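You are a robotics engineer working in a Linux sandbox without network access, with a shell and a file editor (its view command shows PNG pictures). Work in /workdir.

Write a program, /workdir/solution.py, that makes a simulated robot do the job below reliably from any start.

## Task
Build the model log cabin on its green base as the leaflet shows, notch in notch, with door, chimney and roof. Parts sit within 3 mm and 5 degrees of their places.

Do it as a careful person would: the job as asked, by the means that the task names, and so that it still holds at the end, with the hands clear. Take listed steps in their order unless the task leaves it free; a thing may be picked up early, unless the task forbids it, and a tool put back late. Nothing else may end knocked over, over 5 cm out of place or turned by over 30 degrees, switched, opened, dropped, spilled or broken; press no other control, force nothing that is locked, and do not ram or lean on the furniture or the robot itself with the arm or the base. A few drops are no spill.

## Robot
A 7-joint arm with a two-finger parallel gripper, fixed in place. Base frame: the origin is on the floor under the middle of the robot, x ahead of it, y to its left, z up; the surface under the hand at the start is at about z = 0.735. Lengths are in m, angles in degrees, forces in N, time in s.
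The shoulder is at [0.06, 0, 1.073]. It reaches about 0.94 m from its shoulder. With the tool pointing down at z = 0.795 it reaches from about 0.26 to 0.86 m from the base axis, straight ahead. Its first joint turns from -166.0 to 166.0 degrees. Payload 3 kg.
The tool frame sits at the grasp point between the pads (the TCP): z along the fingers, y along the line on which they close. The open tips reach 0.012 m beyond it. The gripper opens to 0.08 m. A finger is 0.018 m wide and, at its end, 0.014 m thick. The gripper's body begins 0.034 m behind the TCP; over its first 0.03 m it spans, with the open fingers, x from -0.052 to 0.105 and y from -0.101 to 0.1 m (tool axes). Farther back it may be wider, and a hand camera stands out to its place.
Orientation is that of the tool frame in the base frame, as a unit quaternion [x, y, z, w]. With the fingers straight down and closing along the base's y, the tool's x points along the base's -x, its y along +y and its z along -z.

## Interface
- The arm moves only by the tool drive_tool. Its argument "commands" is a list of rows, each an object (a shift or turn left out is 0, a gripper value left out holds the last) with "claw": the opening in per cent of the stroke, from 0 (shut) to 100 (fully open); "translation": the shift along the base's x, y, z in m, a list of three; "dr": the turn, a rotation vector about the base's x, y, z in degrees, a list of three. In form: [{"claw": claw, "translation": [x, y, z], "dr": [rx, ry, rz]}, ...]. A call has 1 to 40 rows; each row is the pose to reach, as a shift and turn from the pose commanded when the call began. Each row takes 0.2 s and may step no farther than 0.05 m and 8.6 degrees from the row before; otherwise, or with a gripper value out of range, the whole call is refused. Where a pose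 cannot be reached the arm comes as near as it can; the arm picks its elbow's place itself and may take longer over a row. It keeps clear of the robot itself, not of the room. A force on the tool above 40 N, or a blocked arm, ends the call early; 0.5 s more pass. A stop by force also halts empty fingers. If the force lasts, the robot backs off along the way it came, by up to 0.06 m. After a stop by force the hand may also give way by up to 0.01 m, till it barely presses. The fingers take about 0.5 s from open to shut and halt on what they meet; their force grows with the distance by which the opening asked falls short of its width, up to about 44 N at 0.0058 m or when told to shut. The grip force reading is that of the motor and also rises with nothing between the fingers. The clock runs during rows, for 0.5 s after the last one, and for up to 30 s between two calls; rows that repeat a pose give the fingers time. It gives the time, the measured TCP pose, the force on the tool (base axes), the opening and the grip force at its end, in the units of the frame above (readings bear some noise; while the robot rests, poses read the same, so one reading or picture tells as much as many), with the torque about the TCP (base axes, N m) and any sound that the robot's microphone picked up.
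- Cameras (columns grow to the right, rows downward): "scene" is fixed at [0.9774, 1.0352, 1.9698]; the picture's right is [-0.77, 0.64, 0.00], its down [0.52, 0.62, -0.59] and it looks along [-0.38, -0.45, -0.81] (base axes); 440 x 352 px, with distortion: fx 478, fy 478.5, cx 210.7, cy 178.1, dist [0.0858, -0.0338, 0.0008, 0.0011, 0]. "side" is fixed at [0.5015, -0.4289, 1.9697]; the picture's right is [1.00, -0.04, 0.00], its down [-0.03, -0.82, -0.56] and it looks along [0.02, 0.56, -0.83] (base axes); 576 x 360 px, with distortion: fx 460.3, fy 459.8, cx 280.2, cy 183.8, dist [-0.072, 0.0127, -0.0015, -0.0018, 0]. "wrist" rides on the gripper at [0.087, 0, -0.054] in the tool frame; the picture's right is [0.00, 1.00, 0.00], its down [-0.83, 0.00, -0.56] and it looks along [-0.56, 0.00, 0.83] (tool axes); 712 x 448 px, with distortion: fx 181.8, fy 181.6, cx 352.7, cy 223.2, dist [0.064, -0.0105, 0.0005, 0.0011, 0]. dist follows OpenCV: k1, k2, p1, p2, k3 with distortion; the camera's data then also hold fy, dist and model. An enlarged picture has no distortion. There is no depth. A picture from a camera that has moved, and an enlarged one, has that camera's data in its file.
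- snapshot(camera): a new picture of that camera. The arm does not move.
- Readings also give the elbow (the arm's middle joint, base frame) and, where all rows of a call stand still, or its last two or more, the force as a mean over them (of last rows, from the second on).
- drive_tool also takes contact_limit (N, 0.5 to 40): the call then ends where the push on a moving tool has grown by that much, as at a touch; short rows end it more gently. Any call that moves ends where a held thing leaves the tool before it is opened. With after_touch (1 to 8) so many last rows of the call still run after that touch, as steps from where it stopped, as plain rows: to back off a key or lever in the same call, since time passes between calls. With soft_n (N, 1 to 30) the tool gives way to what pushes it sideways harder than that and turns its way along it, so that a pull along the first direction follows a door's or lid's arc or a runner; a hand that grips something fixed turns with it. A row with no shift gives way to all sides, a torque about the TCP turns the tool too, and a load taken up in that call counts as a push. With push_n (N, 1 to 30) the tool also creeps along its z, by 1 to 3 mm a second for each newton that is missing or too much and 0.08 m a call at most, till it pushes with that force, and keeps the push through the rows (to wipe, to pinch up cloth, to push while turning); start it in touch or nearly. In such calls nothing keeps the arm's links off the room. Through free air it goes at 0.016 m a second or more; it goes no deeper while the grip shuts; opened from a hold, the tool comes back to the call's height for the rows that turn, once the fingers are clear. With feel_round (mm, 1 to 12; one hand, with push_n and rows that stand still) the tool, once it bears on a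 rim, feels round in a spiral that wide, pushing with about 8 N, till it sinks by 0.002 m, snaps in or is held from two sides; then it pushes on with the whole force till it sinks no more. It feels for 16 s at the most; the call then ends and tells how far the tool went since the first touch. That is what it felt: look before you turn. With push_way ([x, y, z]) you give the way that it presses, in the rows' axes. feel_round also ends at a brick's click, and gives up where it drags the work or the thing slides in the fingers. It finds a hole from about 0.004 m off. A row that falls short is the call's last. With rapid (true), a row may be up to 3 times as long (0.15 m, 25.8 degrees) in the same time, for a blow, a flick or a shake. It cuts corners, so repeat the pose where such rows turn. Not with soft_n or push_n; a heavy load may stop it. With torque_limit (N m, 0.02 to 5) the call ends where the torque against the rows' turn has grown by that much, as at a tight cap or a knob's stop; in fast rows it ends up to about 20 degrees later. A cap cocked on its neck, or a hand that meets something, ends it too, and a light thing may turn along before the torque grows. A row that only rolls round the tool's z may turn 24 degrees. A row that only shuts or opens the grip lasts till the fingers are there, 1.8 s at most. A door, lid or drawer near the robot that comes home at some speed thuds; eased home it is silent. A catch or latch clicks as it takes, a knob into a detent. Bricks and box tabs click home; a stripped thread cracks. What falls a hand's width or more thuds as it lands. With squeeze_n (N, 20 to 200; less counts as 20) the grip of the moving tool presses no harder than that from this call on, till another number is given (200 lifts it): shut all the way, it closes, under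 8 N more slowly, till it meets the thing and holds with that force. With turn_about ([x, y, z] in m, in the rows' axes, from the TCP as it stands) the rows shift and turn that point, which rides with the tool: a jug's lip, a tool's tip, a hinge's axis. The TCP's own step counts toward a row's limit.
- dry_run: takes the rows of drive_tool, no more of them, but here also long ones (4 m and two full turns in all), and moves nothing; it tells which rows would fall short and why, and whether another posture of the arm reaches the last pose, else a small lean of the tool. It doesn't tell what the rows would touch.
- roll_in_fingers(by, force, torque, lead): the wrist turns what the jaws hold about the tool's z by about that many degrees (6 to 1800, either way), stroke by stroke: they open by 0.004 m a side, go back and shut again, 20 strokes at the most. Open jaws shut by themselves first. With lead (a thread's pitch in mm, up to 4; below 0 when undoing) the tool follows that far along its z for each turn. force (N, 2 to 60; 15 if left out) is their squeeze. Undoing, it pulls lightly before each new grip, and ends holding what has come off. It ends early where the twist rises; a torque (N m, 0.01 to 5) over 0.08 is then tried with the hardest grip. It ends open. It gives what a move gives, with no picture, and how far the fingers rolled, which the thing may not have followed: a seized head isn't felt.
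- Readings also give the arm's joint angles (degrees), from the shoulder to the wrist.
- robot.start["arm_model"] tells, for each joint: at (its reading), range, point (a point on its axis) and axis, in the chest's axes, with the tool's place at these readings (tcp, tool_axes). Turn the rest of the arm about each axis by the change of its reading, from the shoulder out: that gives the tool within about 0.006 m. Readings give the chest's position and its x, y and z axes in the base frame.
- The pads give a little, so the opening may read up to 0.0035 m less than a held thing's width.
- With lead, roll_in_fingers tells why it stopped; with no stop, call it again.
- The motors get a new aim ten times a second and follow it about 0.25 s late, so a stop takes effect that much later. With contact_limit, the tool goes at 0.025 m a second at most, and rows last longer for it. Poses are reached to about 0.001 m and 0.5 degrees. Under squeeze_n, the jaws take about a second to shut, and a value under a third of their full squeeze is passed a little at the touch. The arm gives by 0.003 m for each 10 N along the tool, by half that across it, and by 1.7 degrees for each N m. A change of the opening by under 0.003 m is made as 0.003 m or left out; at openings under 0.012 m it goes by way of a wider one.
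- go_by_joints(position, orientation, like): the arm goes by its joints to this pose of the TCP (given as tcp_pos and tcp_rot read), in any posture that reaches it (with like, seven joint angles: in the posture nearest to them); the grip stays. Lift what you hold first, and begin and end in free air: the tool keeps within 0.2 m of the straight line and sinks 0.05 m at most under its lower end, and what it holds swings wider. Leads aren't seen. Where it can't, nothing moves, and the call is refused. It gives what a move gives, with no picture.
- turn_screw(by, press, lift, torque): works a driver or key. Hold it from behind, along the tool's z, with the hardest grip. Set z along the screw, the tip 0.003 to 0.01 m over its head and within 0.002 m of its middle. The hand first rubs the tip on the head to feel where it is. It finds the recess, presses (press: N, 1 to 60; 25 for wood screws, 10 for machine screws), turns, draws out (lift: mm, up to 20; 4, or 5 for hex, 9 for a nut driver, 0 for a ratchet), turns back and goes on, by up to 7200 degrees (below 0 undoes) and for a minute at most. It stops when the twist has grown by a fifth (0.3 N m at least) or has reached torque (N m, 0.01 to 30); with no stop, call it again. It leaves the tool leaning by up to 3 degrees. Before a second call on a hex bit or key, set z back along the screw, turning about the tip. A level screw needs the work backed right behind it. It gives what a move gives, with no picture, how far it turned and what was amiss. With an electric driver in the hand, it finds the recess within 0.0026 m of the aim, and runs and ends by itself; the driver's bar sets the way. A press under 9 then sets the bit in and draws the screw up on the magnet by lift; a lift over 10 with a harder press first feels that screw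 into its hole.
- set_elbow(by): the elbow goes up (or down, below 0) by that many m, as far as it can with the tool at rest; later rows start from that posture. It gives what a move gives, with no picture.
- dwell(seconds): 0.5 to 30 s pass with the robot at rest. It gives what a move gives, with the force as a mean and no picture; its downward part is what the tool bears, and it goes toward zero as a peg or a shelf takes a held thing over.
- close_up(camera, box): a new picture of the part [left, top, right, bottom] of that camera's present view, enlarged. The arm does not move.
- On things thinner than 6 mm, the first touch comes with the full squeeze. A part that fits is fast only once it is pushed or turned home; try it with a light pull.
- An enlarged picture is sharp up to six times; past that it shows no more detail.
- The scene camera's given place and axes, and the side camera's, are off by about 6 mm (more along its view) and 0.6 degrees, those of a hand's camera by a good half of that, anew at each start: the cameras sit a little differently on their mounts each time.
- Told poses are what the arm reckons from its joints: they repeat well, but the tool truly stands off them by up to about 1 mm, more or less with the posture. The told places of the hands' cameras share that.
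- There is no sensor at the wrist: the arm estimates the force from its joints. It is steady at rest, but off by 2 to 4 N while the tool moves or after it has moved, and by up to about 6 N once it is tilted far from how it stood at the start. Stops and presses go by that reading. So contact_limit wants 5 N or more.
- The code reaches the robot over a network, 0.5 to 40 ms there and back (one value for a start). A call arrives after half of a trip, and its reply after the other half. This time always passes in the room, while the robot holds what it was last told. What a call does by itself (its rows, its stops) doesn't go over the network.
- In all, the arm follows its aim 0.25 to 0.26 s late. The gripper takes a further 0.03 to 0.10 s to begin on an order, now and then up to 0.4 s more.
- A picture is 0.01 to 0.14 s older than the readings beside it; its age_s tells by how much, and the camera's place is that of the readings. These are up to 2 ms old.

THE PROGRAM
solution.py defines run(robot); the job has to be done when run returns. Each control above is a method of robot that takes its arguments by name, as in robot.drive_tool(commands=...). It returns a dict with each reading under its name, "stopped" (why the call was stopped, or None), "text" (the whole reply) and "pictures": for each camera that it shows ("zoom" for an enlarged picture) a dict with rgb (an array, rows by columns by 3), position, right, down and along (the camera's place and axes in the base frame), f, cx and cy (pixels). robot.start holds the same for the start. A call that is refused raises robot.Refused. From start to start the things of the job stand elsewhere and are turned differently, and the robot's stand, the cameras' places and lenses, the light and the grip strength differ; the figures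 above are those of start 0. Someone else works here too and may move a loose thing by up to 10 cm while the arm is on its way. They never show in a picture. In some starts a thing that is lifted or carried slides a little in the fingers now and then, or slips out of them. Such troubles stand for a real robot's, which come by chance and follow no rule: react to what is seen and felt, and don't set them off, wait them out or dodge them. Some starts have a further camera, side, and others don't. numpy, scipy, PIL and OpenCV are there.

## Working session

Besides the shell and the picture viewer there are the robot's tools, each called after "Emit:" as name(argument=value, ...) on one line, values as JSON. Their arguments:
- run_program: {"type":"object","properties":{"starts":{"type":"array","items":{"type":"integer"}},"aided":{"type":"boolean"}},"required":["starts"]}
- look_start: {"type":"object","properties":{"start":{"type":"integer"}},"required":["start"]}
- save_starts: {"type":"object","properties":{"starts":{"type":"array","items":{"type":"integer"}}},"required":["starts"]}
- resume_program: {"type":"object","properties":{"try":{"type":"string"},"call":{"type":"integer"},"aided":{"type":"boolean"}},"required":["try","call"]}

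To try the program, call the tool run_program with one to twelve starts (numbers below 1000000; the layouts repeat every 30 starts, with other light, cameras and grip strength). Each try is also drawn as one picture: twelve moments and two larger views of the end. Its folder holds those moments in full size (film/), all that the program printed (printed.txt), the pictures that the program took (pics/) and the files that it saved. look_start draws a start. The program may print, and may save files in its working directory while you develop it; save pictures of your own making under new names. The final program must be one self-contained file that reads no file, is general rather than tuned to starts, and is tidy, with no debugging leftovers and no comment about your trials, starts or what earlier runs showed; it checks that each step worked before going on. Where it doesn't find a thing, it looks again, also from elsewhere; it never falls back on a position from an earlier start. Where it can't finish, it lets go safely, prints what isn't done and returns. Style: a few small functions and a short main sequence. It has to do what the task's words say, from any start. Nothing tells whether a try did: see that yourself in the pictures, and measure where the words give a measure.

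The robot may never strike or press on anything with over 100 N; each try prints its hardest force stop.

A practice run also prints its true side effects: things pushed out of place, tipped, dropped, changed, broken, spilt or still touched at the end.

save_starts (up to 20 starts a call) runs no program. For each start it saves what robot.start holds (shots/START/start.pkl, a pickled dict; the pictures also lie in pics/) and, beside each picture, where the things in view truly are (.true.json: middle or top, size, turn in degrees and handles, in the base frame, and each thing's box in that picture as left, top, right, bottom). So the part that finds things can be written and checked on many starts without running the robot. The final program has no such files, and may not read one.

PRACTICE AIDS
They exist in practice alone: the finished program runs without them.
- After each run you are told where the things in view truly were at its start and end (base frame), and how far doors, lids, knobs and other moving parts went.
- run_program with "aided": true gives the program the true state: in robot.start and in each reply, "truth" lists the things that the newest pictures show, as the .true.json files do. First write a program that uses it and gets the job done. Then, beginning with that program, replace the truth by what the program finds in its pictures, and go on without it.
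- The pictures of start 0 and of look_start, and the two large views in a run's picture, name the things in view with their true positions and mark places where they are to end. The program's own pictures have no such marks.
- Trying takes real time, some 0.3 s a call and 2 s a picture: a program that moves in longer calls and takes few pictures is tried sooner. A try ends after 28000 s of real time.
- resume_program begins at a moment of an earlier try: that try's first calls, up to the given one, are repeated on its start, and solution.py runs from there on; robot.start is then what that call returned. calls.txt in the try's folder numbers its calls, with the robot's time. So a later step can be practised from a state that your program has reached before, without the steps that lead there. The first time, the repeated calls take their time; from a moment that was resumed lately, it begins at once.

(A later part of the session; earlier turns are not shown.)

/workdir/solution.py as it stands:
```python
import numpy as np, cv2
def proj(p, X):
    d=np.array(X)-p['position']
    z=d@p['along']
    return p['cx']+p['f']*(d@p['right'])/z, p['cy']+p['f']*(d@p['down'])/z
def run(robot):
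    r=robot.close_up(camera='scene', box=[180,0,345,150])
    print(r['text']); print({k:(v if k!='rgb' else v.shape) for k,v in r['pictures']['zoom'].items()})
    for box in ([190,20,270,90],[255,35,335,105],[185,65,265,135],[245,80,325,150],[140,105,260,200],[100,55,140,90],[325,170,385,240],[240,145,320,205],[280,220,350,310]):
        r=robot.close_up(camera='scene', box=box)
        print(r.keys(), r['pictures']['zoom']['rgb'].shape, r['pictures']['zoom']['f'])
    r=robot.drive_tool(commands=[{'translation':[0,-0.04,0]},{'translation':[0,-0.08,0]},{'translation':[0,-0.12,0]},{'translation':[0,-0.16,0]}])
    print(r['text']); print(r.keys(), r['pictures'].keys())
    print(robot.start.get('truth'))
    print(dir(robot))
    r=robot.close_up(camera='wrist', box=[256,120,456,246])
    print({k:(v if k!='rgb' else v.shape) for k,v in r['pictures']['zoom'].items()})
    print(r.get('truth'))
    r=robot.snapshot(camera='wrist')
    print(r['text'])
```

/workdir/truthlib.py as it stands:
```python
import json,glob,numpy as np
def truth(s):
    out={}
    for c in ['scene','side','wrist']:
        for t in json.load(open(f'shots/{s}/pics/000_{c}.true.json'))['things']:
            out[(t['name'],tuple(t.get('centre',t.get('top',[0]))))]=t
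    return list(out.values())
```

```bash
cd /workdir && ls -R runs/005_start3; cat runs/005_start3/calls.txt; cut -c1-600 runs/005_start3/printed.txt | head -70; cat > mont.py <<'E'
import sys,cv2,numpy as np
def mont(files,out,cols=3,scale=1.0):
    ims=[cv2.imread(f) if isinstance(f,str) else f for f in files]
    ims=[cv2.resize(i,None,fx=scale,fy=scale,interpolation=cv2.INTER_CUBIC if scale>1 else cv2.INTER_AREA) for i in ims]
    h=max(i.shape[0] for i in ims); w=max(i.shape[1] for i in ims)
    rows=(len(ims)+cols-1)//cols
    M=np.zeros((rows*h,cols*w,3),np.uint8)
    for k,i in enumerate(ims):
        M[k//cols*h:k//cols*h+i.shape[0],k%cols*w:k%cols*w+i.shape[1]]=i
        if isinstance(files[k],str): cv2.putText(M,files[k].split('/')[-1][:-4],(k%cols*w+3,k//cols*h+14),0,0.5,(255,255,0),1)
    cv2.imwrite(out,M)
if __name__=='__main__':
    mont(sys.argv[4:],sys.argv[1],int(sys.argv[2]),float(sys.argv[3]))
E
python3 mont.py tmp/m.png 2 2 $(ls runs/005_start3/pics/*zoom*.png | sed -n 2,5p)
```

```text
runs/005_start3:
calls.txt
film
film.png
pics
printed.txt
solution.py

runs/005_start3/film:
00_0s.png
01_0s.png
02_0s.png
03_0s.png
04_0s.png
05_0s.png
06_2s.png
07_2s.png
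08_2s.png
09_2s.png
10_2s.png
11_2s.png

runs/005_start3/pics:
000_scene.json
000_scene.png
000_side.json
000_side.png
000_wrist.json
000_wrist.png
001_zoom.json
001_zoom.png
002_zoom.json
002_zoom.png
003_zoom.json
003_zoom.png
004_zoom.json
004_zoom.png
005_zoom.json
005_zoom.png
006_zoom.json
006_zoom.png
007_zoom.json
007_zoom.png
008_zoom.json
008_zoom.png
009_zoom.json
009_zoom.png
010_zoom.json
010_zoom.png
012_zoom.json
012_zoom.png
013_wrist.json
013_wrist.png
1 0.0 s close_up
2 0.1 s close_up
3 0.1 s close_up
4 0.1 s close_up
5 0.2 s close_up
6 0.2 s close_up
7 0.2 s close_up
8 0.2 s close_up
9 0.3 s close_up
10 0.3 s close_up
11 1.8 s drive_tool
12 1.8 s close_up
13 1.9 s snapshot
2.38 times; it has an f, cx and cy of its own
{'position': array([-0.052 , -0.4925,  1.6002]), 'right': array([ 0.6708, -0.7417,  0.    ]), 'down': array([-0.5714, -0.5168, -0.6374]), 'along': array([ 0.4728,  0.4276, -0.7705]), 'f': 968.5, 'cx': 98.4, 'cy': 416.8, 'age_s': 0.093, 'rgb': (351, 440, 3)}
dict_keys(['stopped', 'text', '5.11 times; it has an f, cx and cy of its own', 'truth', 'pictures']) (351, 440, 3) 2082.7
dict_keys(['stopped', 'text', '5.07 times; it has an f, cx and cy of its own', 'truth', 'pictures']) (351, 440, 3) 2065.6
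dict_keys(['stopped', 'text', '5.05 times; it has an f, cx and cy of its own', 'truth', 'pictures']) (351, 440, 3) 2060.7
dict_keys(['stopped', 'text', '5.04 times; it has an f, cx and cy of its own', 'truth', 'pictures']) (351, 440, 3) 2056.0
dict_keys(['stopped', 'text', '3.68 times; it has an f, cx and cy of its own', 'truth', 'pictures']) (351, 440, 3) 1498.5
dict_keys(['stopped', 'text', '10.13 times; it has an f, cx and cy of its own', 'truth', 'pictures']) (351, 440, 3) 4131.3
dict_keys(['stopped', 'text', '5.06 times; it has an f, cx and cy of its own', 'truth', 'pictures']) (351, 440, 3) 2063.2
dict_keys(['stopped', 'text', '5.55 times; it has an f, cx and cy of its own', 'truth', 'pictures']) (351, 440, 3) 2261.5
dict_keys(['stopped', 'text', '3.95 times; it has an f, cx and cy of its own', 'truth', 'pictures']) (351, 440, 3) 1609.3
t: 1.8
tcp_pos: [0.4302, 0.0661, 1.0363]
tcp_rot: [0.0, 1.0, 0.002, 0.002]
contact_force: [-1.4, 1.6, 1.5]
moment: [-0.3, -0.33, 0.01]
finger_gap: 0.0801
grasp_force: 0.0
joint angles: [20.0, -28.6, -9.8, 152.4, -5.4, 55.8, 14.4]
elbow: [-0.01, -0.0409, 1.389]
joints allow a turn about the tool's z of: [160.0, -270.0]
chest position: [-0.0002, 0.0, 1.0729]
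chest axes: [[1.0, -0.0001, 0.0], [0.0001, 1.0, 0.0], [0.0, 0.0, 1.0]]
dict_keys(['stopped', 'text', 't', 'tcp_pos', 'tcp_rot', 'contact_force', 'moment', 'finger_gap', 'grasp_force', 'joint angles', 'elbow', "joints allow a turn about the tool's z of", 'chest position', 'chest axes', 'truth', 'pictures']) dict_keys([])
[{'name': 'model cabin base', 'centre': [0.528, 0.063, 0.759], 'size': [0.237, 0.184, 0.03], 'yaw': -90.0, 'tilt': 0, 'foot_top_z': [0.744, 0.774]}, {'name': 'long toy log', 'centre': [0.358, 0.305, 0.756], 'size': [0.18, 0.023, 0.023], 'yaw': -90.0, 'tilt': 0, 'foot_top_z': [0.744, 0.767]}, {'name': 'long toy log', 'centre': [0.408, 0.305, 0.756], 'size': [0.18, 0.023, 0.023], 'yaw': -90.0, 'tilt': 0, 'foot_top_z': [0.744, 0.767]}, {'name': 'short toy log', 'centre': [0.358, -0.175, 0.756], 'size': [0.15, 0.023, 0.023], 'yaw': -90.0, 'tilt': 0, 'foot_top_z': [0.744, 0.767]}, {'name': 'short t
['Refused', '__class__', '__copy__', '__deepcopy__', '__delattr__', '__dict__', '__dir__', '__doc__', '__eq__', '__firstlineno__', '__format__', '__ge__', '__getattr__', '__getattribute__', '__getstate__', '__gt__', '__hash__', '__init__', '__init_subclass__', '__le__', '__lt__', '__module__', '__ne__', '__new__', '__reduce__', '__reduce_ex__', '__repr__', '__setattr__', '__sizeof__', '__static_attributes__', '__str__', '__subclasshook__', '__weakref__', '_answer', '_n', 'start']
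{'position': array([0.3433, 0.0661, 1.0886]), 'right': array([-0.001 ,  1.    ,  0.0023]), 'down': array([ 8.252e-01, -5.000e-04,  5.647e-01]), 'along': array([ 0.5647,  0.0024, -0.8253]), 'f': 657.2, 'cx': 345.2, 'cy': 366.6, 'age_s': 0.032, 'rgb': (449, 712, 3)}
[{'name': 'model cabin base', 'centre': [0.528, 0.063, 0.759], 'size': [0.237, 0.184, 0.03], 'yaw': -90.0, 'tilt': 0, 'foot_top_z': [0.744, 0.774]}, {'name': 'long toy log', 'centre': [0.358, 0.305, 0.756], 'size': [0.18, 0.023, 0.023], 'yaw': -90.0, 'tilt': 0, 'foot_top_z': [0.744, 0.767]}, {'name': 'long toy log', 'centre': [0.408, 0.305, 0.756], 'size': [0.18, 0.023, 0.023], 'yaw': -90.0, 'tilt': 0, 'foot_top_z': [0.744, 0.767]}, {'name': 'short toy log', 'centre': [0.358, -0.175, 0.756], 'size': [0.15, 0.023, 0.023], 'yaw': -90.0, 'tilt': 0, 'foot_top_z': [0.744, 0.767]}, {'name': 'short t
taken
```

View /workdir/tmp/m.png

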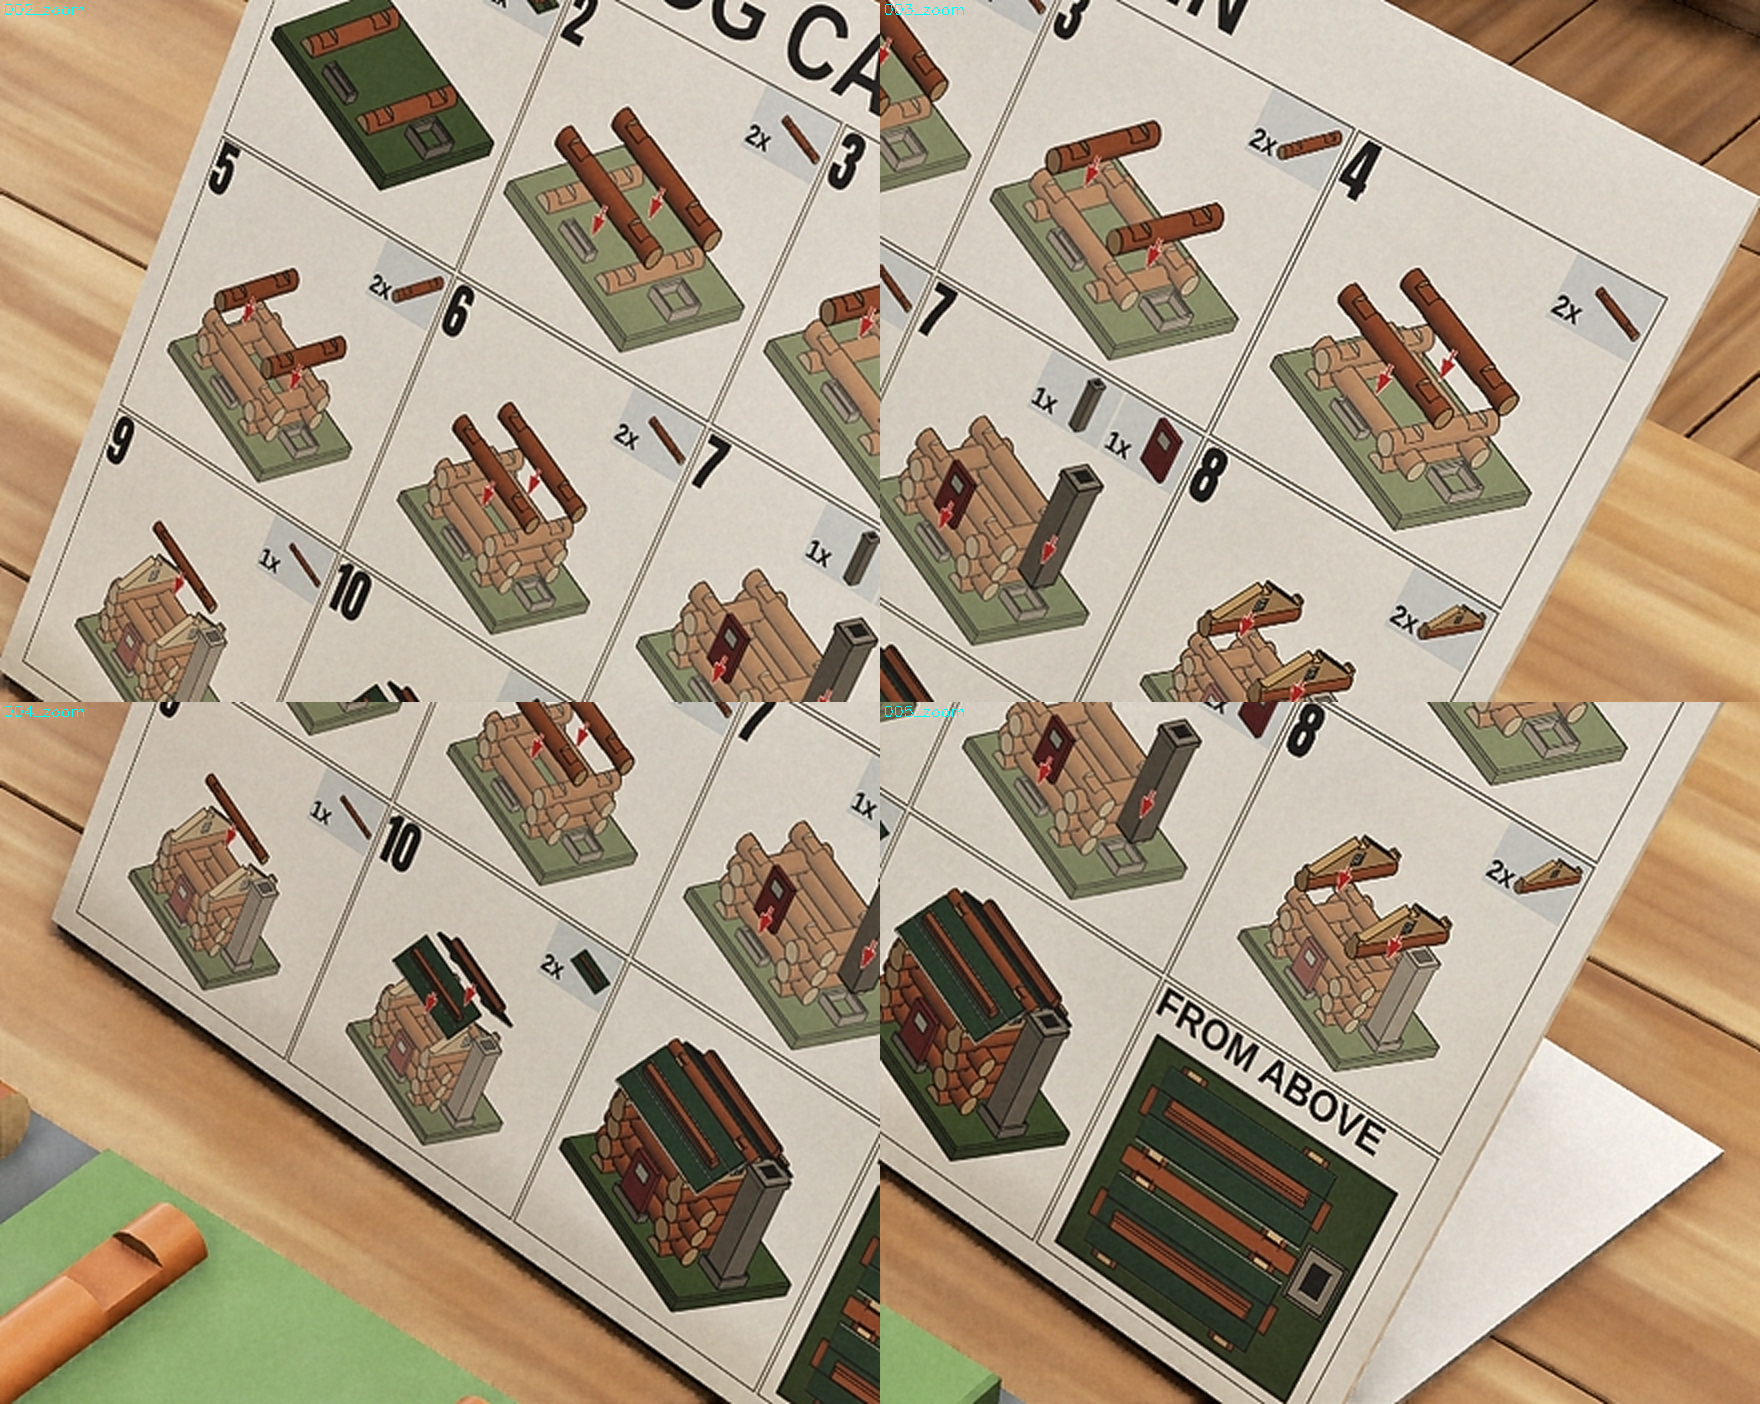

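```bash
cd /workdir && python3 mont.py tmp/m.png 2 2 $(ls runs/005_start3/pics/*zoom*.png | sed -n 6,10p) 
```

```text
(no output)
```

View /workdir/tmp/m.png

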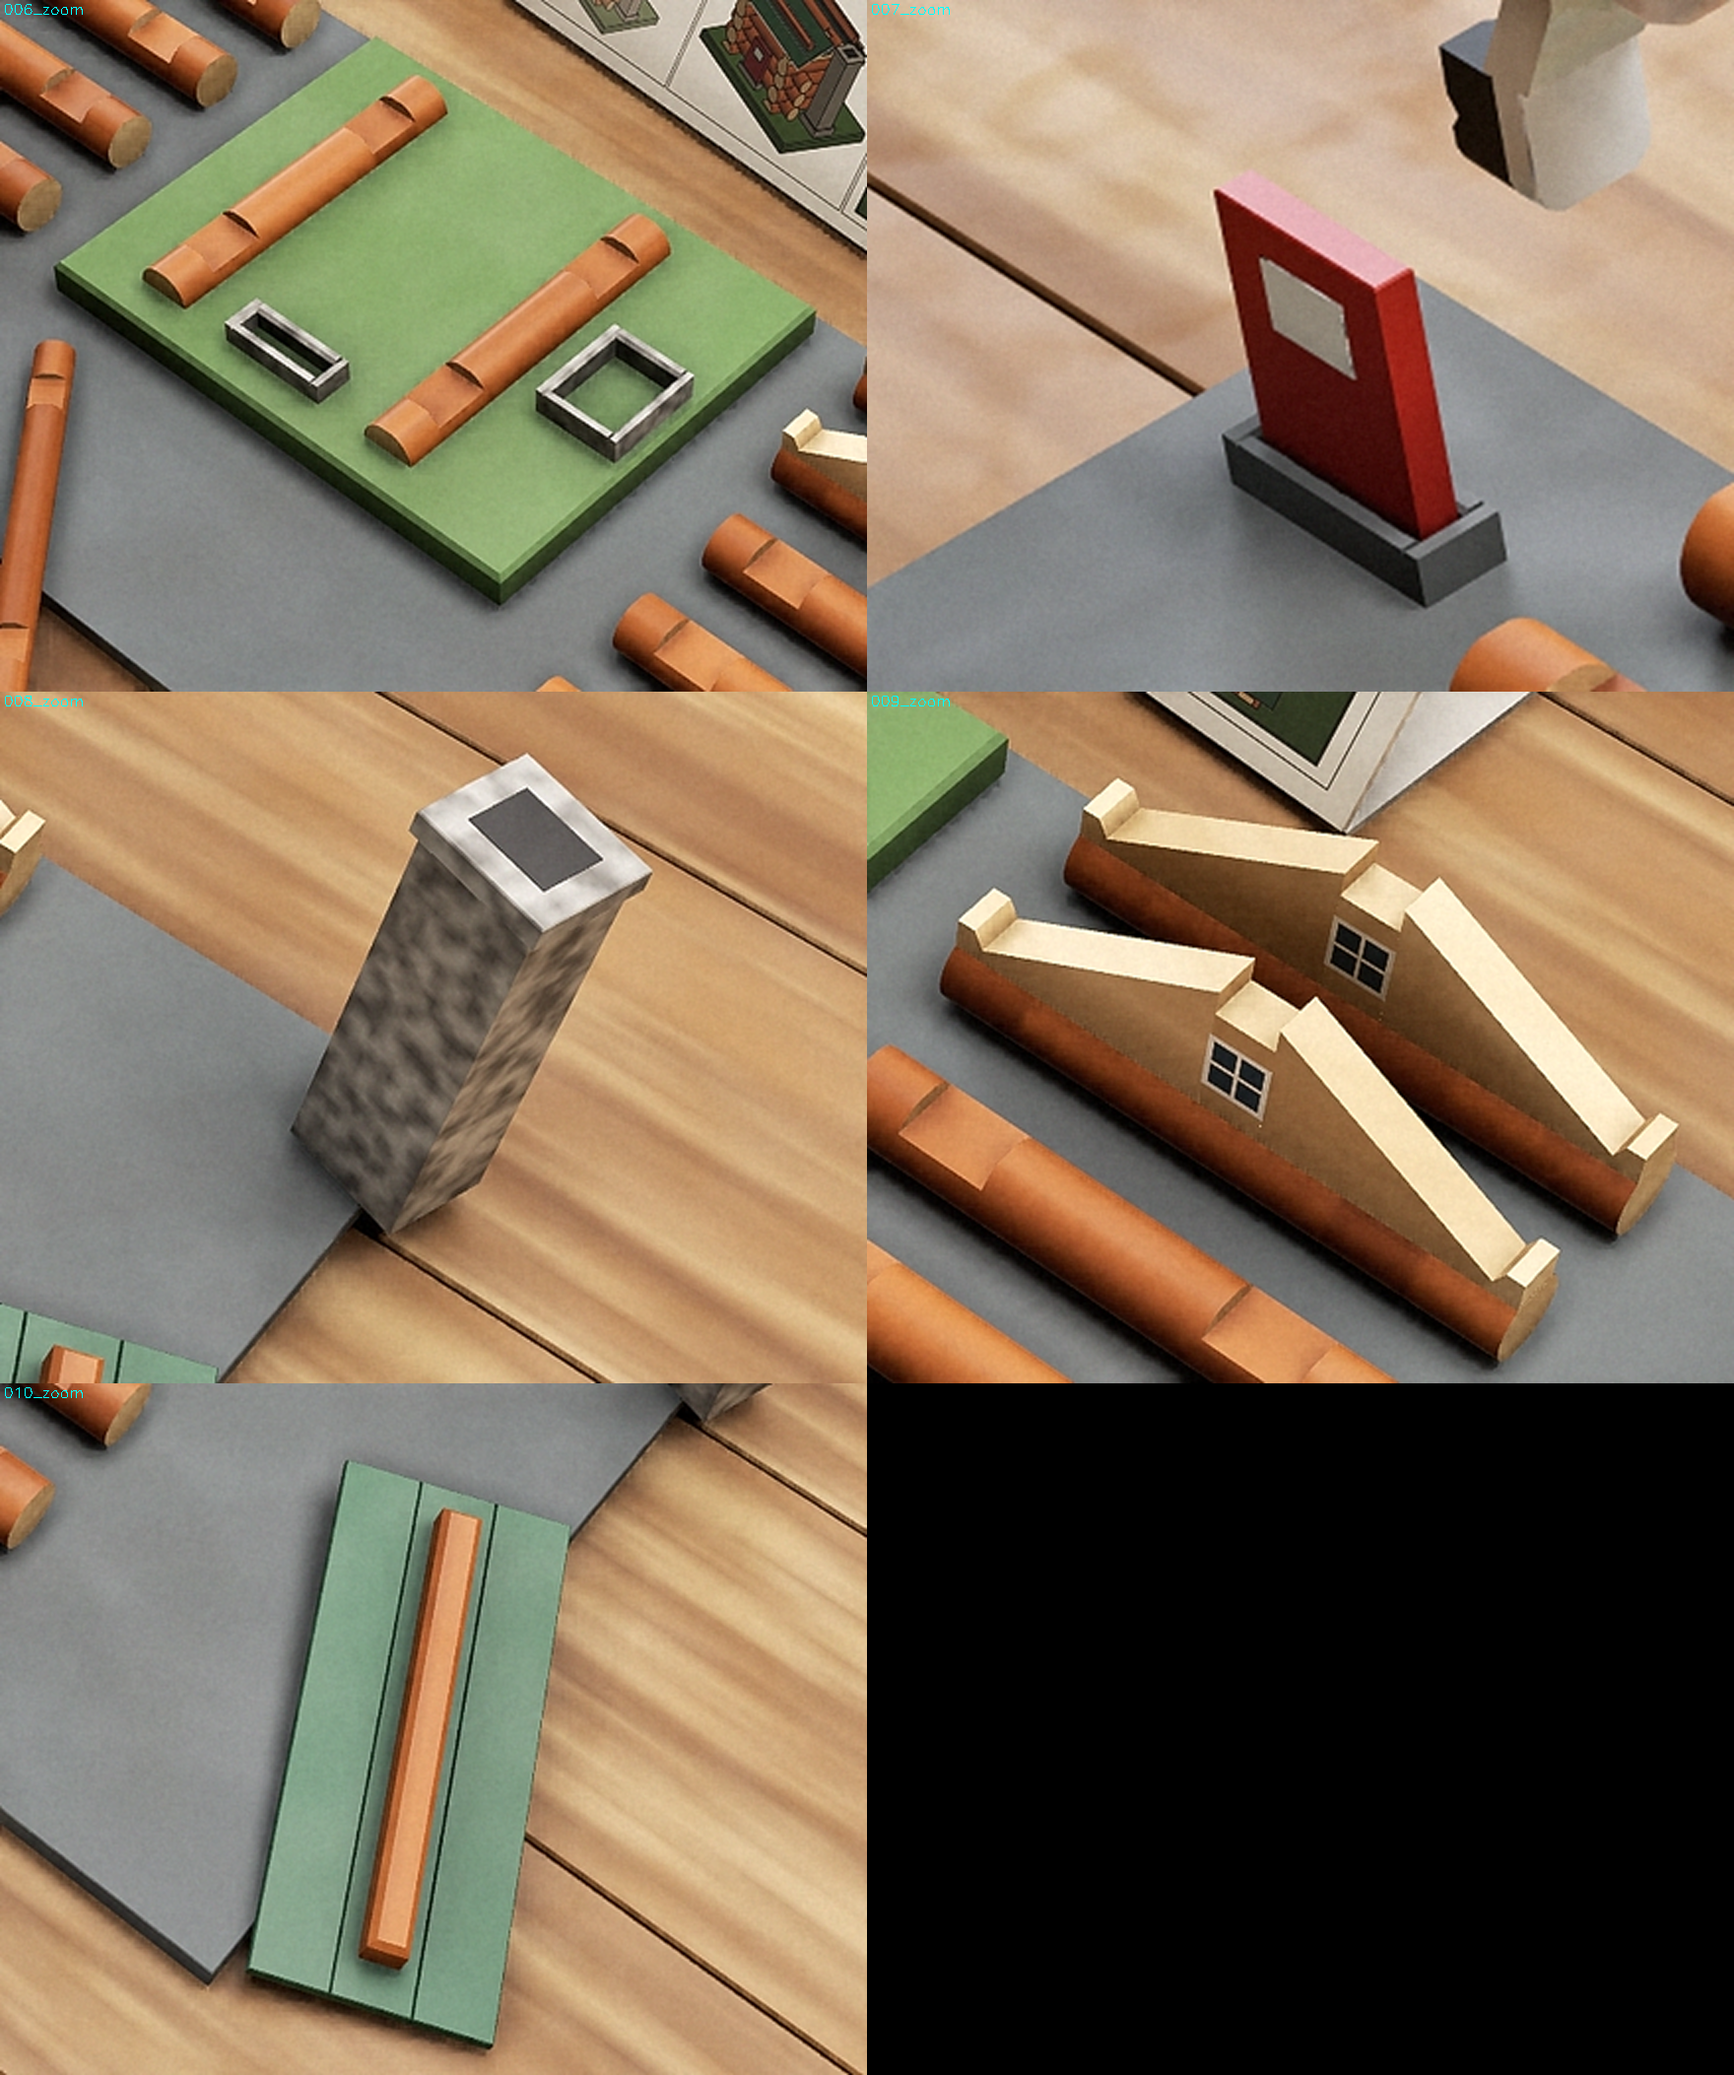

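View /workdir/runs/005_start3/film.png

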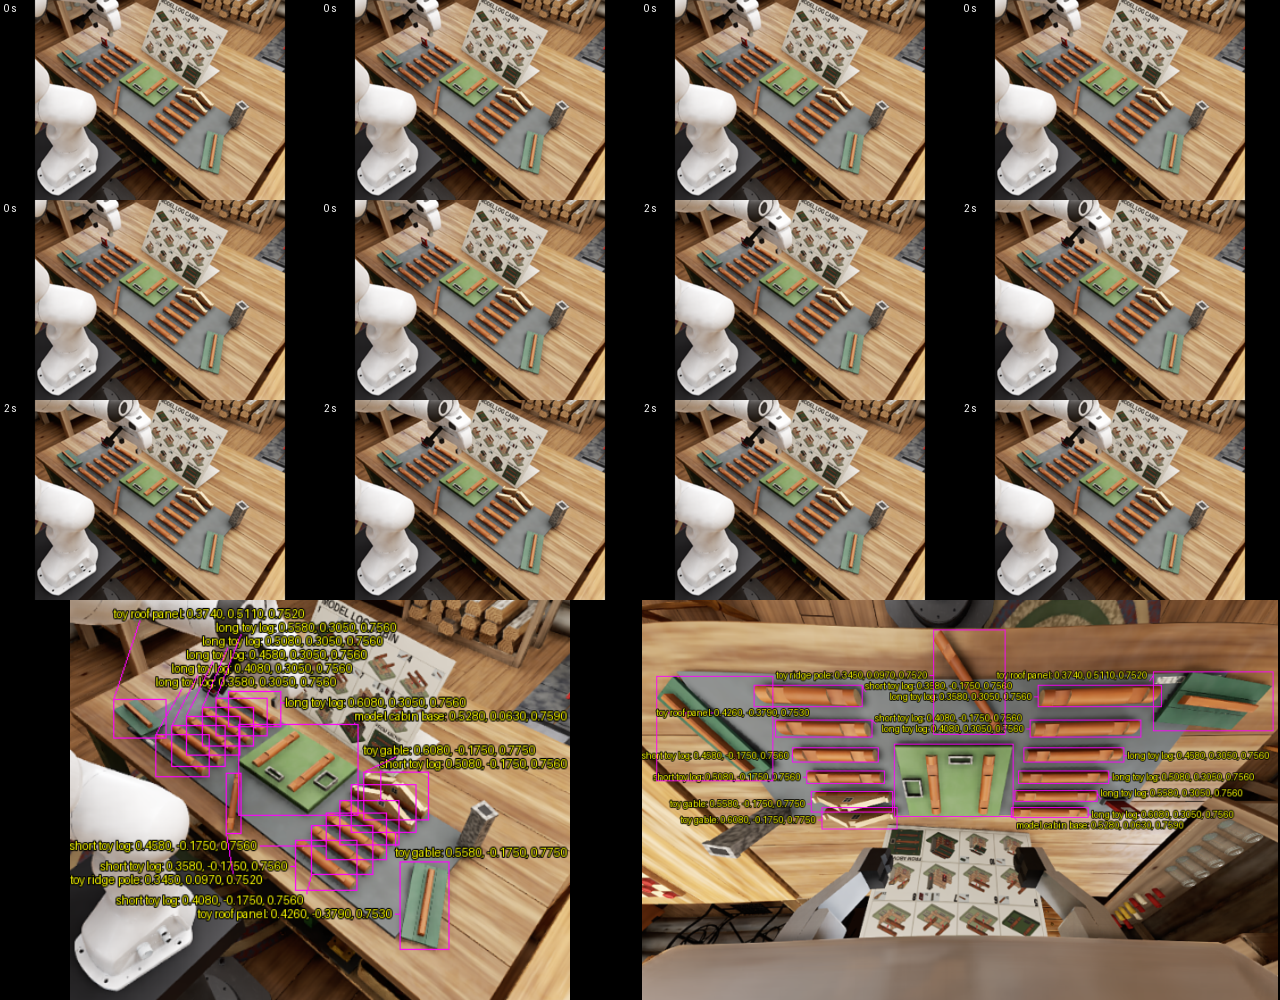

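```bash
cd /workdir && python3 -c "
from truthlib import *
import collections
for s in range(30):
    T=truth(s)
    b=[t for t in T if 'base' in t['name']][0]
    a=np.radians(b['yaw']); R=np.array([[np.cos(a),np.sin(a)],[-np.sin(a),np.cos(a)]])
    o=[]
    for t in T:
        l=R@(np.array(t['centre'][:2])-b['centre'][:2]); r=np.hypot(t['centre'][0]-.06,t['centre'][1])
        rad=np.degrees(np.arctan2(t['centre'][1],t['centre'][0]-.06))
        dy=(t['yaw']-b['yaw']+90)%180-90
        if r>0.77 or t['tilt']>10 or r<0.3:
            o.append(f\"{t['name'].replace('toy ','')[:5]}({l[0]:.2f},{l[1]:.2f}) r{r:.2f} ax{(t['yaw']-rad+90)%180-90:.0f} t{t['tilt']}\")
    print(s,'; '.join(o))
"
cat > devlib.py <<'E'
import numpy as np, cv2
from scipy.spatial.transform import Rotation as Rot
DOWN=np.diag([-1.,1,-1])
def rot(ax,deg): return Rot.from_euler(ax,deg,degrees=True).as_matrix()
class Arm:
    def __init__(s,robot):
        s.robot=robot; s.r=robot.start; s.w=robot.start['pictures']['wrist']
        p,R=s.pose(); C=np.array([s.w['right'],s.w['down'],s.w['along']]).T
        s.cR=R.T@C; s.cp=R.T@(s.w['position']-p)
    def pose(s): return np.array(s.r['tcp_pos']),Rot.from_quat(s.r['tcp_rot']).as_matrix()
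    def go(s,p,R,claw=None,**kw):
        p0,R0=s.pose(); d=np.array(p)-p0; w=Rot.from_matrix(R@R0.T).as_rotvec(degrees=True)
        n=int(max(np.linalg.norm(d)/.04,np.linalg.norm(w)/8))+1
        rows=[{'translation':(d*k/n).tolist(),'dr':(w*k/n).tolist()} for k in list(range(1,n+1))+[n]]
        if claw is not None:
            for r in rows: r['claw']=claw
        s.r=s.robot.drive_tool(commands=rows,**kw)
        p1,R1=s.pose()
        print('go',np.round(p,4),'err mm',np.round((p1-p)*1e3,1),'deg',np.round(Rot.from_matrix(R1@R.T).as_rotvec(degrees=True),2),s.r['stopped'],s.r['joint angles'],s.r['contact_force'],s.r['finger_gap'])
        return s.r
    def look(s,c,h):
        p,R=s.pose(); P=np.array(c)+np.array([[a,b,d] for a in(-1,1) for b in(-1,1) for d in(-1,1)])*h
        q=(P-p-R@s.cp)@(R@s.cR); w=s.w
        uv=cv2.projectPoints(q,np.zeros(3),np.zeros(3),np.array([[w['f'],0,w['cx']],[0,w['fy'],w['cy']],[0,0,1]]),w['dist'])[0][:,0]
        box=np.clip(np.r_[uv.min(0),uv.max(0)],0,[711,447,711,447])
        return s.robot.close_up(camera='wrist',box=[int(v) for v in box])['pictures']['zoom']
E
cat devlib.py > solution.py; cat >> solution.py <<'E'
def run(robot):
    a=Arm(robot)
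    B=np.array([.528,.063,.765])
    for p,yaw,pitch in [((.5,.063,.93),0,0),((.5,.063,.86),0,0),((.52,.063,.9),45,0),((.52,.063,.9),90,0),((.5,.063,.95),135,0),((.48,.063,.96),175,0),((.5,.063,.95),90,0),((.5,.063,.95),0,0),((.52,.063,.9),-45,0),((.52,.063,.9),-90,0),((.5,.063,.95),0,0),((.43,.063,.86),0,0)]:
        a.go(p,rot('z',yaw)@DOWN@rot('y',pitch))
        a.look(B,[.1,.125,.01])
    robot.snapshot(camera='wrist')
E
```

```text
0 long (-0.41,0.14) r0.85 ax30 t3
1 long (-0.08,-0.23) r0.36 ax-85 t92
2 long (-0.37,0.10) r0.82 ax61 t0
3 
4 long (-0.33,0.14) r0.83 ax-80 t6
5 long (-0.31,0.17) r0.86 ax-67 t4; roof (-0.46,-0.08) r0.75 ax-38 t11
6 long (-0.29,0.14) r0.79 ax16 t3
7 long (-0.52,-0.05) r0.78 ax-44 t0; long (-0.30,0.15) r0.80 ax-72 t3
8 long (-0.35,0.18) r0.82 ax45 t0
9 long (-0.30,0.17) r0.86 ax-46 t3
10 long (-0.25,-0.21) r0.45 ax58 t35; long (-0.41,0.15) r0.85 ax75 t133
11 long (-0.27,0.18) r0.86 ax-12 t3
12 long (-0.24,0.08) r0.80 ax72 t0; roof (-0.47,-0.05) r0.79 ax35 t6; gable(0.24,0.08) r0.80 ax-73 t0; ridge(0.01,-0.24) r0.45 ax76 t180
13 long (-0.24,0.08) r0.77 ax67 t0
14 long (-0.44,0.17) r0.83 ax66 t25
15 long (-0.41,0.14) r0.81 ax27 t3; roof (0.45,-0.08) r0.71 ax47 t16
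16 roof (-0.45,-0.11) r0.63 ax-36 t22
17 roof (-0.45,-0.13) r0.57 ax-55 t20
18 long (-0.31,0.16) r0.81 ax-51 t3
19 
20 
21 
22 long (-0.34,0.21) r0.82 ax84 t96
23 ridge(-0.04,-0.22) r0.37 ax-89 t30
24 long (-0.40,0.13) r0.73 ax22 t30; ridge(-0.03,-0.19) r0.29 ax75 t0
25 long (-0.29,0.16) r0.80 ax-35 t3
26 long (-0.40,0.19) r0.79 ax74 t0
27 
28 ridge(0.02,-0.24) r0.29 ax-89 t0
29 long (-0.15,-0.23) r0.23 ax80 t0; long (-0.34,0.14) r0.64 ax72 t150
```

Emit:
run_program(starts=[3])

```text
start 3: the program ran to its end; ended at 26 s after 25 calls; force stops 0; side effects: none; picture: runs/006_start3/film.png
truly, at the start (base frame, m): model cabin base middle [0.528, 0.063, 0.759], turned -90.0 degrees; long toy log middle [0.358, 0.305, 0.756], turned -90.0 degrees; long toy log middle [0.408, 0.305, 0.756], turned -90.0 degrees; short toy log middle [0.358, -0.175, 0.756], turned -90.0 degrees; short toy log middle [0.408, -0.175, 0.756], turned -90.0 degrees; long toy log middle [0.458, 0.305, 0.756], turned -90.0 degrees; long toy log middle [0.508, 0.305, 0.756], turned -90.0 degrees; short toy log middle [0.458, -0.175, 0.756], turned -90.0 degrees; short toy log middle [0.508, -0.175, 0.756], turned -90.0 degrees; long toy log middle [0.558, 0.305, 0.756], turned -90.0 degrees; long toy log middle [0.608, 0.305, 0.756], turned -90.0 degrees; toy gable middle [0.558, -0.175, 0.775], turned -90.0 degrees; toy roof panel middle [0.374, 0.511, 0.752], turned 83.0 degrees; toy gable middle [0.608, -0.175, 0.775], turned -90.0 degrees; toy roof panel middle [0.426, -0.379, 0.753], turned 25.0 degrees; toy ridge pole middle [0.345, 0.097, 0.752], turned -139.0 degrees
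truly, at the end (base frame, m): model cabin base middle [0.528, 0.063, 0.759], turned -90.0 degrees; long toy log middle [0.358, 0.305, 0.756], turned -90.0 degrees; long toy log middle [0.408, 0.305, 0.756], turned -90.0 degrees; short toy log middle [0.358, -0.175, 0.756], turned -90.0 degrees; short toy log middle [0.408, -0.175, 0.756], turned -90.0 degrees; long toy log middle [0.458, 0.305, 0.756], turned -90.0 degrees; long toy log middle [0.508, 0.305, 0.756], turned -90.0 degrees; short toy log middle [0.458, -0.175, 0.756], turned -90.0 degrees; short toy log middle [0.508, -0.175, 0.756], turned -90.0 degrees; long toy log middle [0.558, 0.305, 0.756], turned -90.0 degrees; long toy log middle [0.608, 0.305, 0.756], turned -90.0 degrees; toy gable middle [0.558, -0.175, 0.775], turned -90.0 degrees; toy roof panel middle [0.374, 0.511, 0.752], turned 83.0 degrees; toy gable middle [0.608, -0.175, 0.775], turned -90.0 degrees; toy roof panel middle [0.426, -0.379, 0.753], turned 25.0 degrees; toy ridge pole middle [0.345, 0.097, 0.752], turned -139.0 degrees
go [0.5   0.063 0.93 ] err mm [-0.3 -0.5 -0.3] deg [ 0.11 -0.11  0.  ] None [19.5, -4.3, -11.6, 147.4, -1.3, 36.7, 9.0] [-0.8, 0.9, 1.0] 0.0801
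go [0.5   0.063 0.86 ] err mm [-0.1  0.3  0.1] deg [-0.23  0.11  0.  ] None [19.5, 6.4, -10.8, 148.2, 2.3, 25.7, 6.6] [-1.8, 2.1, 1.6] 0.0801
go [0.52  0.063 0.9  ] err mm [0.2 0.2 0.5] deg [-0.04  0.11 -0.08] None [16.0, 2.9, -8.1, 144.0, 0.8, 33.2, -37.6] [0.0, 0.1, -0.5] 0.0801
go [0.52  0.063 0.9  ] err mm [-0.1  0.4 -0.3] deg [ 0.08 -0.08  0.  ] None [14.0, 2.9, -6.2, 144.3, 0.8, 32.7, -82.8] [0.1, 0.7, 1.0] 0.0801
go [0.5   0.063 0.95 ] err mm [ 0.3 -0.3 -0.1] deg [0.19 0.17 0.08] None [14.4, -6.6, -6.5, 146.2, -0.9, 40.5, -126.4] [-1.9, 0.2, 0.2] 0.0801
go [0.48  0.063 0.96 ] err mm [ 0.  -0.4  0.3] deg [-0.12 -0.22  0.19] None [17.6, -11.5, -9.3, 149.6, -3.0, 41.5, -164.4] [-0.5, 1.0, 0.9] 0.0801
go [0.5   0.063 0.95 ] err mm [-0.4  0.2  0.1] deg [ 0.    0.16 -0.4 ] None [10.5, -6.7, -2.4, 146.3, -0.4, 40.6, -81.2] [-1.1, 0.6, 1.1] 0.0801
go [0.5   0.063 0.95 ] err mm [-0.2  0.3 -0.4] deg [-0.11  0.11  0.34] None [4.8, -6.6, 3.5, 146.4, 0.5, 40.3, 7.5] [-0.6, -0.6, 0.9] 0.0801
go [0.52  0.063 0.9  ] err mm [-0.3 -0.4 -0.5] deg [ 0.04  0.11 -0.18] None [3.5, 2.9, 4.2, 144.2, -0.3, 32.9, 53.1] [-2.1, -0.1, 1.1] 0.0801
go [0.52  0.063 0.9  ] err mm [0.3 0.2 0.4] deg [-0.32 -0.16 -0.08] None [5.2, 2.8, 2.7, 144.2, -0.9, 32.9, 98.7] [-2.0, 1.3, 1.2] 0.0801
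go [0.5   0.063 0.95 ] err mm [ 0.6  0.  -0.1] deg [0.   0.   0.23] None [6.7, -6.6, 1.4, 146.3, 0.3, 40.3, 7.7] [-0.5, 0.1, 0.4] 0.0801
go [0.43  0.063 0.86 ] err mm [-0.5 -0.4 -0.1] deg [0.   0.   0.11] None [7.3, -2.8, 2.4, 160.9, 0.3, 21.8, 9.3] [-0.7, -1.4, 0.6] 0.0801
```

```bash
cd /workdir && python3 mont.py tmp/m.png 3 0.9 $(ls runs/006_start3/pics/*zoom*.png) 
```

```text
(no output)
```

View /workdir/tmp/m.png

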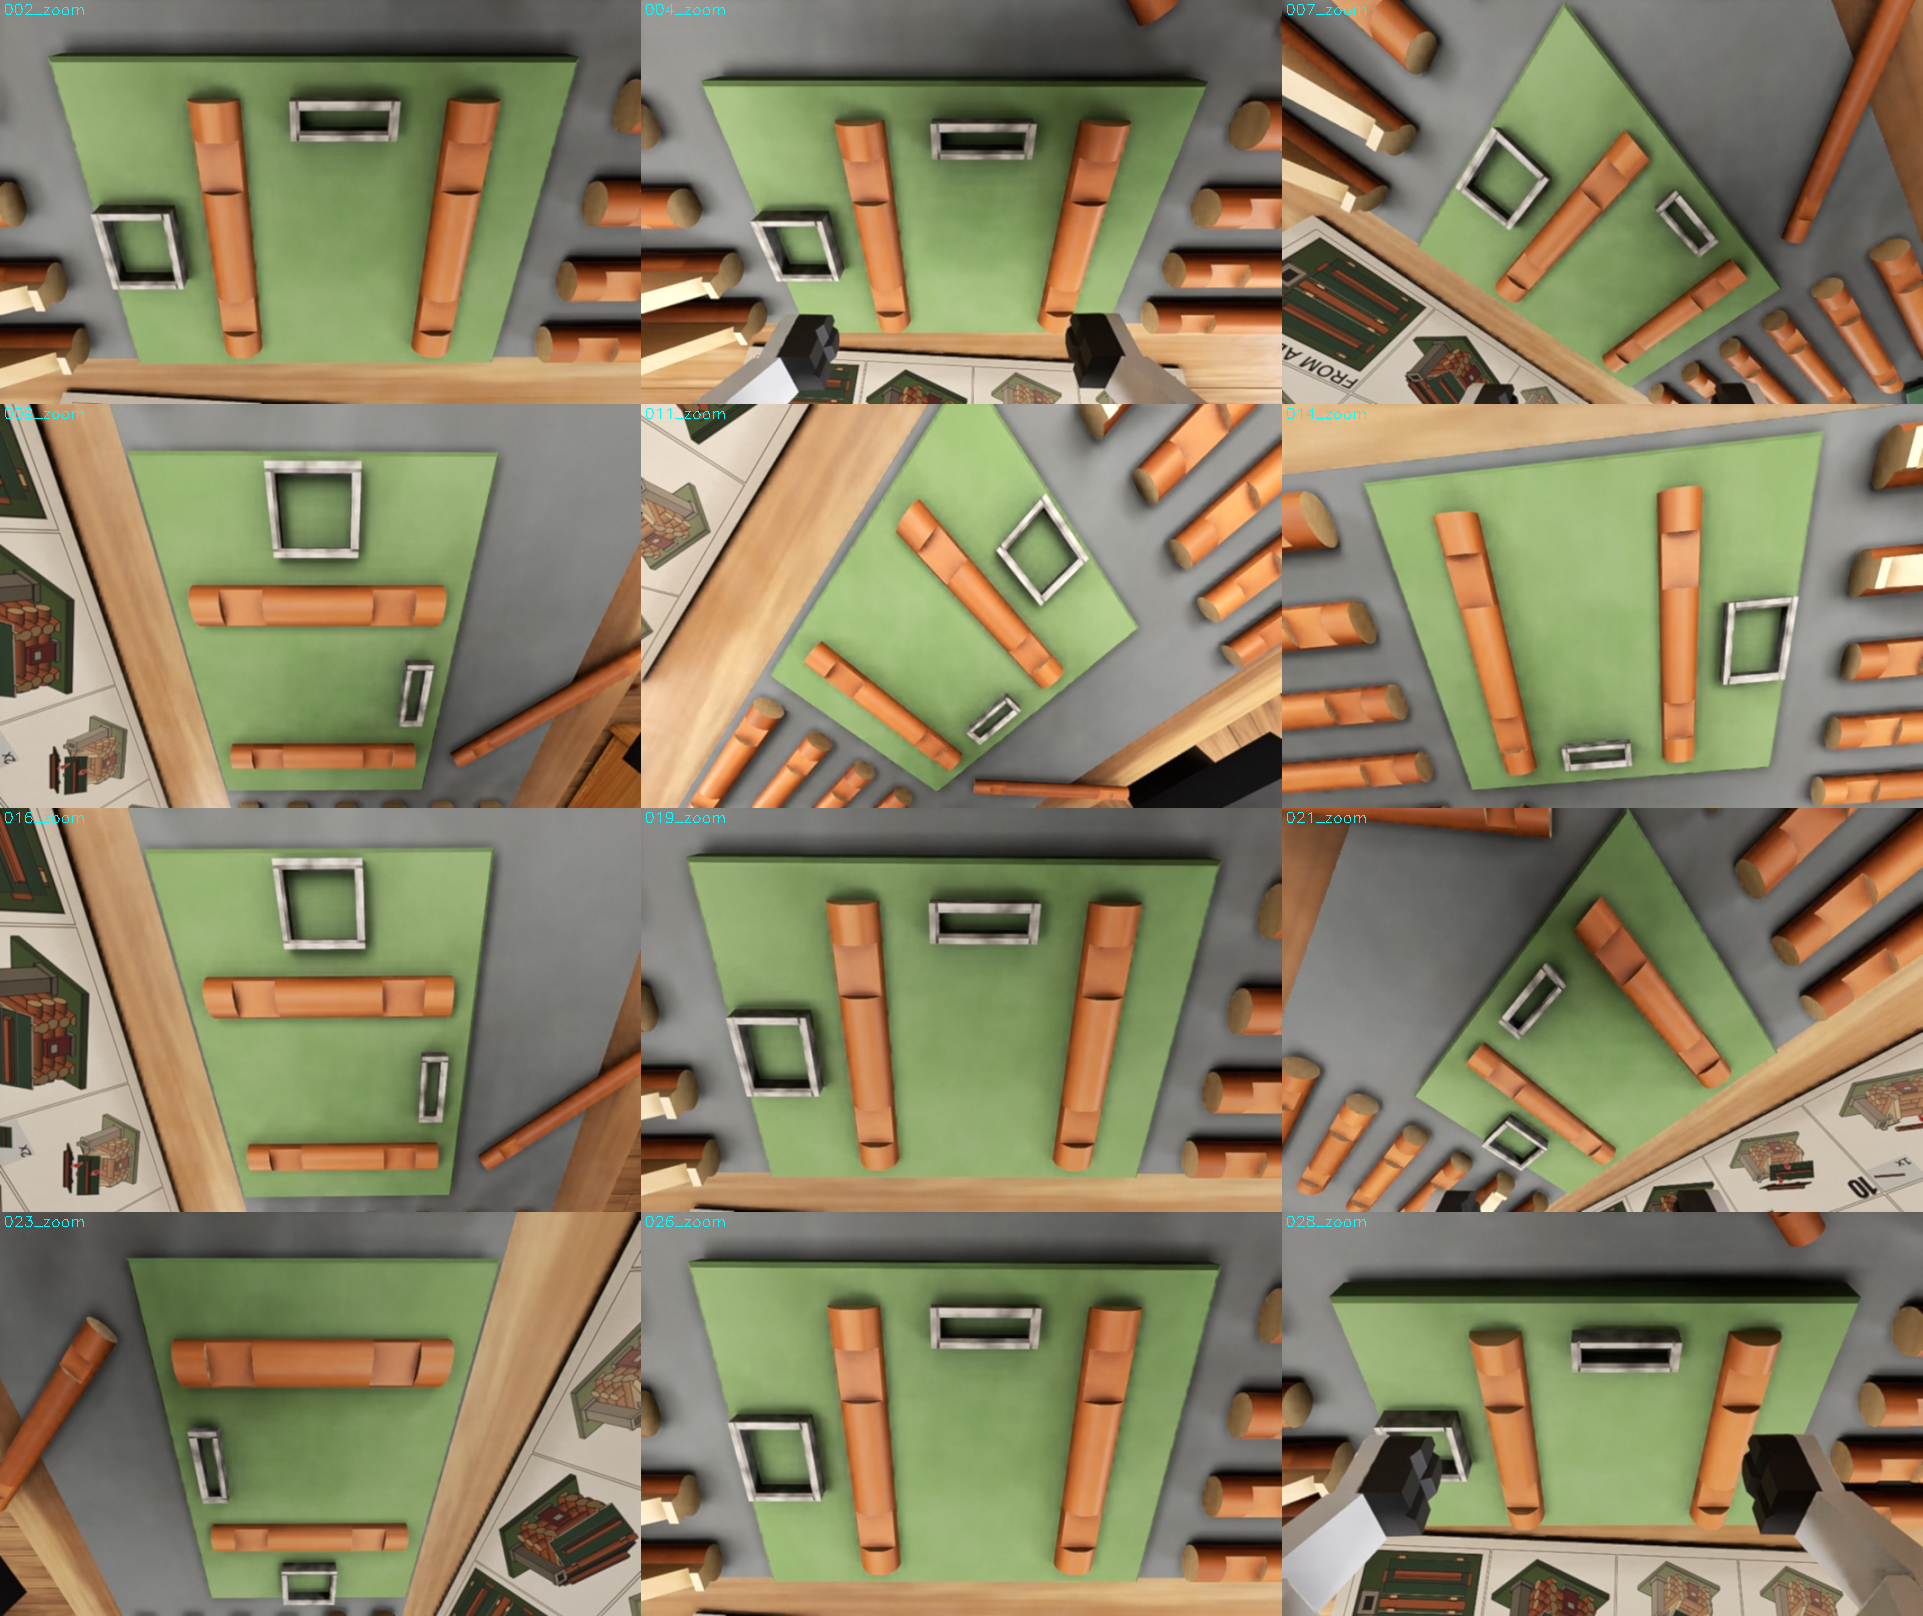

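```bash
cd /workdir && cat devlib.py > solution.py; cat >> solution.py <<'E'
def far(robot,cam,c,h):
    w=robot.start['pictures'][cam]; C=np.array([w['right'],w['down'],w['along']]).T
    P=np.array(c)+np.array([[a,b,d] for a in(-1,1) for b in(-1,1) for d in(-1,1)])*h
    uv=cv2.projectPoints((P-w['position'])@C,np.zeros(3),np.zeros(3),np.array([[w['f'],0,w['cx']],[0,w['fy'],w['cy']],[0,0,1]]),w['dist'])[0][:,0]
    H,W=w['rgb'].shape[:2]
    box=np.clip(np.r_[uv.min(0),uv.max(0)],0,[W-1,H-1,W-1,H-1])
    robot.close_up(camera=cam,box=[int(v) for v in box])
def run(robot):
    a=Arm(robot)
    def V(p,yaw,pitch,*looks):
        a.go(p,rot('z',yaw)@DOWN@rot('y',pitch))
        for c,h in looks: a.look(c,h)
    door=((.59,.45,.775),[.035,.04,.035]); chim=((.61,-.35,.81),[.04,.04,.08]); gab=((.58,-.175,.775),[.04,.09,.03]); pan=((.426,-.379,.755),[.09,.07,.01]); rid=((.345,.097,.752),[.07,.06,.01])
    lg=((.383,.305,.756),[.04,.095,.012]); sh=((.383,-.175,.756),[.04,.08,.012])
    V((.53,.45,.88),0,0,door)
    V((.59,.40,.88),90,0,door)
    V((.59,.47,.88),-60,0,door)
    V((.62,.42,.90),150,0,door)
    V((.383,.305,.87),90,0,lg)
    V((.41,.305,.86),0,0,lg)
    V((.383,.305,.87),-60,0,lg)
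    V((.36,.097,.85),0,0,rid)
    V((.345,.097,.85),45,0,rid)
    V((.345,.097,.85),135,0,rid)
    V((.383,-.175,.87),90,0,sh)
    V((.41,-.175,.86),0,0,sh)
    V((.50,-.175,.86),0,0,gab)
    V((.56,-.175,.90),0,0,gab)
    V((.558,-.175,.90),90,0,gab)
    V((.558,-.175,.92),-60,0,gab)
    V((.50,-.35,.96),0,0,chim)
    V((.60,-.27,.96),-90,0,chim)
    V((.66,-.35,.96),0,0,chim)
    V((.60,-.42,.96),90,0,chim)
    V((.44,-.379,.96),25,0)
    V((.44,-.379,.86),25,0,pan)
    V((.42,-.379,.86),-65,0,pan)
    V((.42,-.379,.86),115,0,pan)
    V((.45,-.1,.95),0,0)
    for c in('scene','side'): far(robot,c,(.44,-.1,1.0),[.08,.11,.07])
    V((.45,-.1,.95),90,0)
    for c in('scene','side'): far(robot,c,(.45,-.11,1.0),[.11,.08,.07])
    V((.52,.0,.93),0,0)
    V((.52,.0,.93),0,30)
    robot.snapshot(camera='wrist')
    a.look((.69,-.06,.8),[.02,.05,.045])
    a.look((.69,.02,.8),[.02,.05,.045])
E
```

```text
(no output)
```

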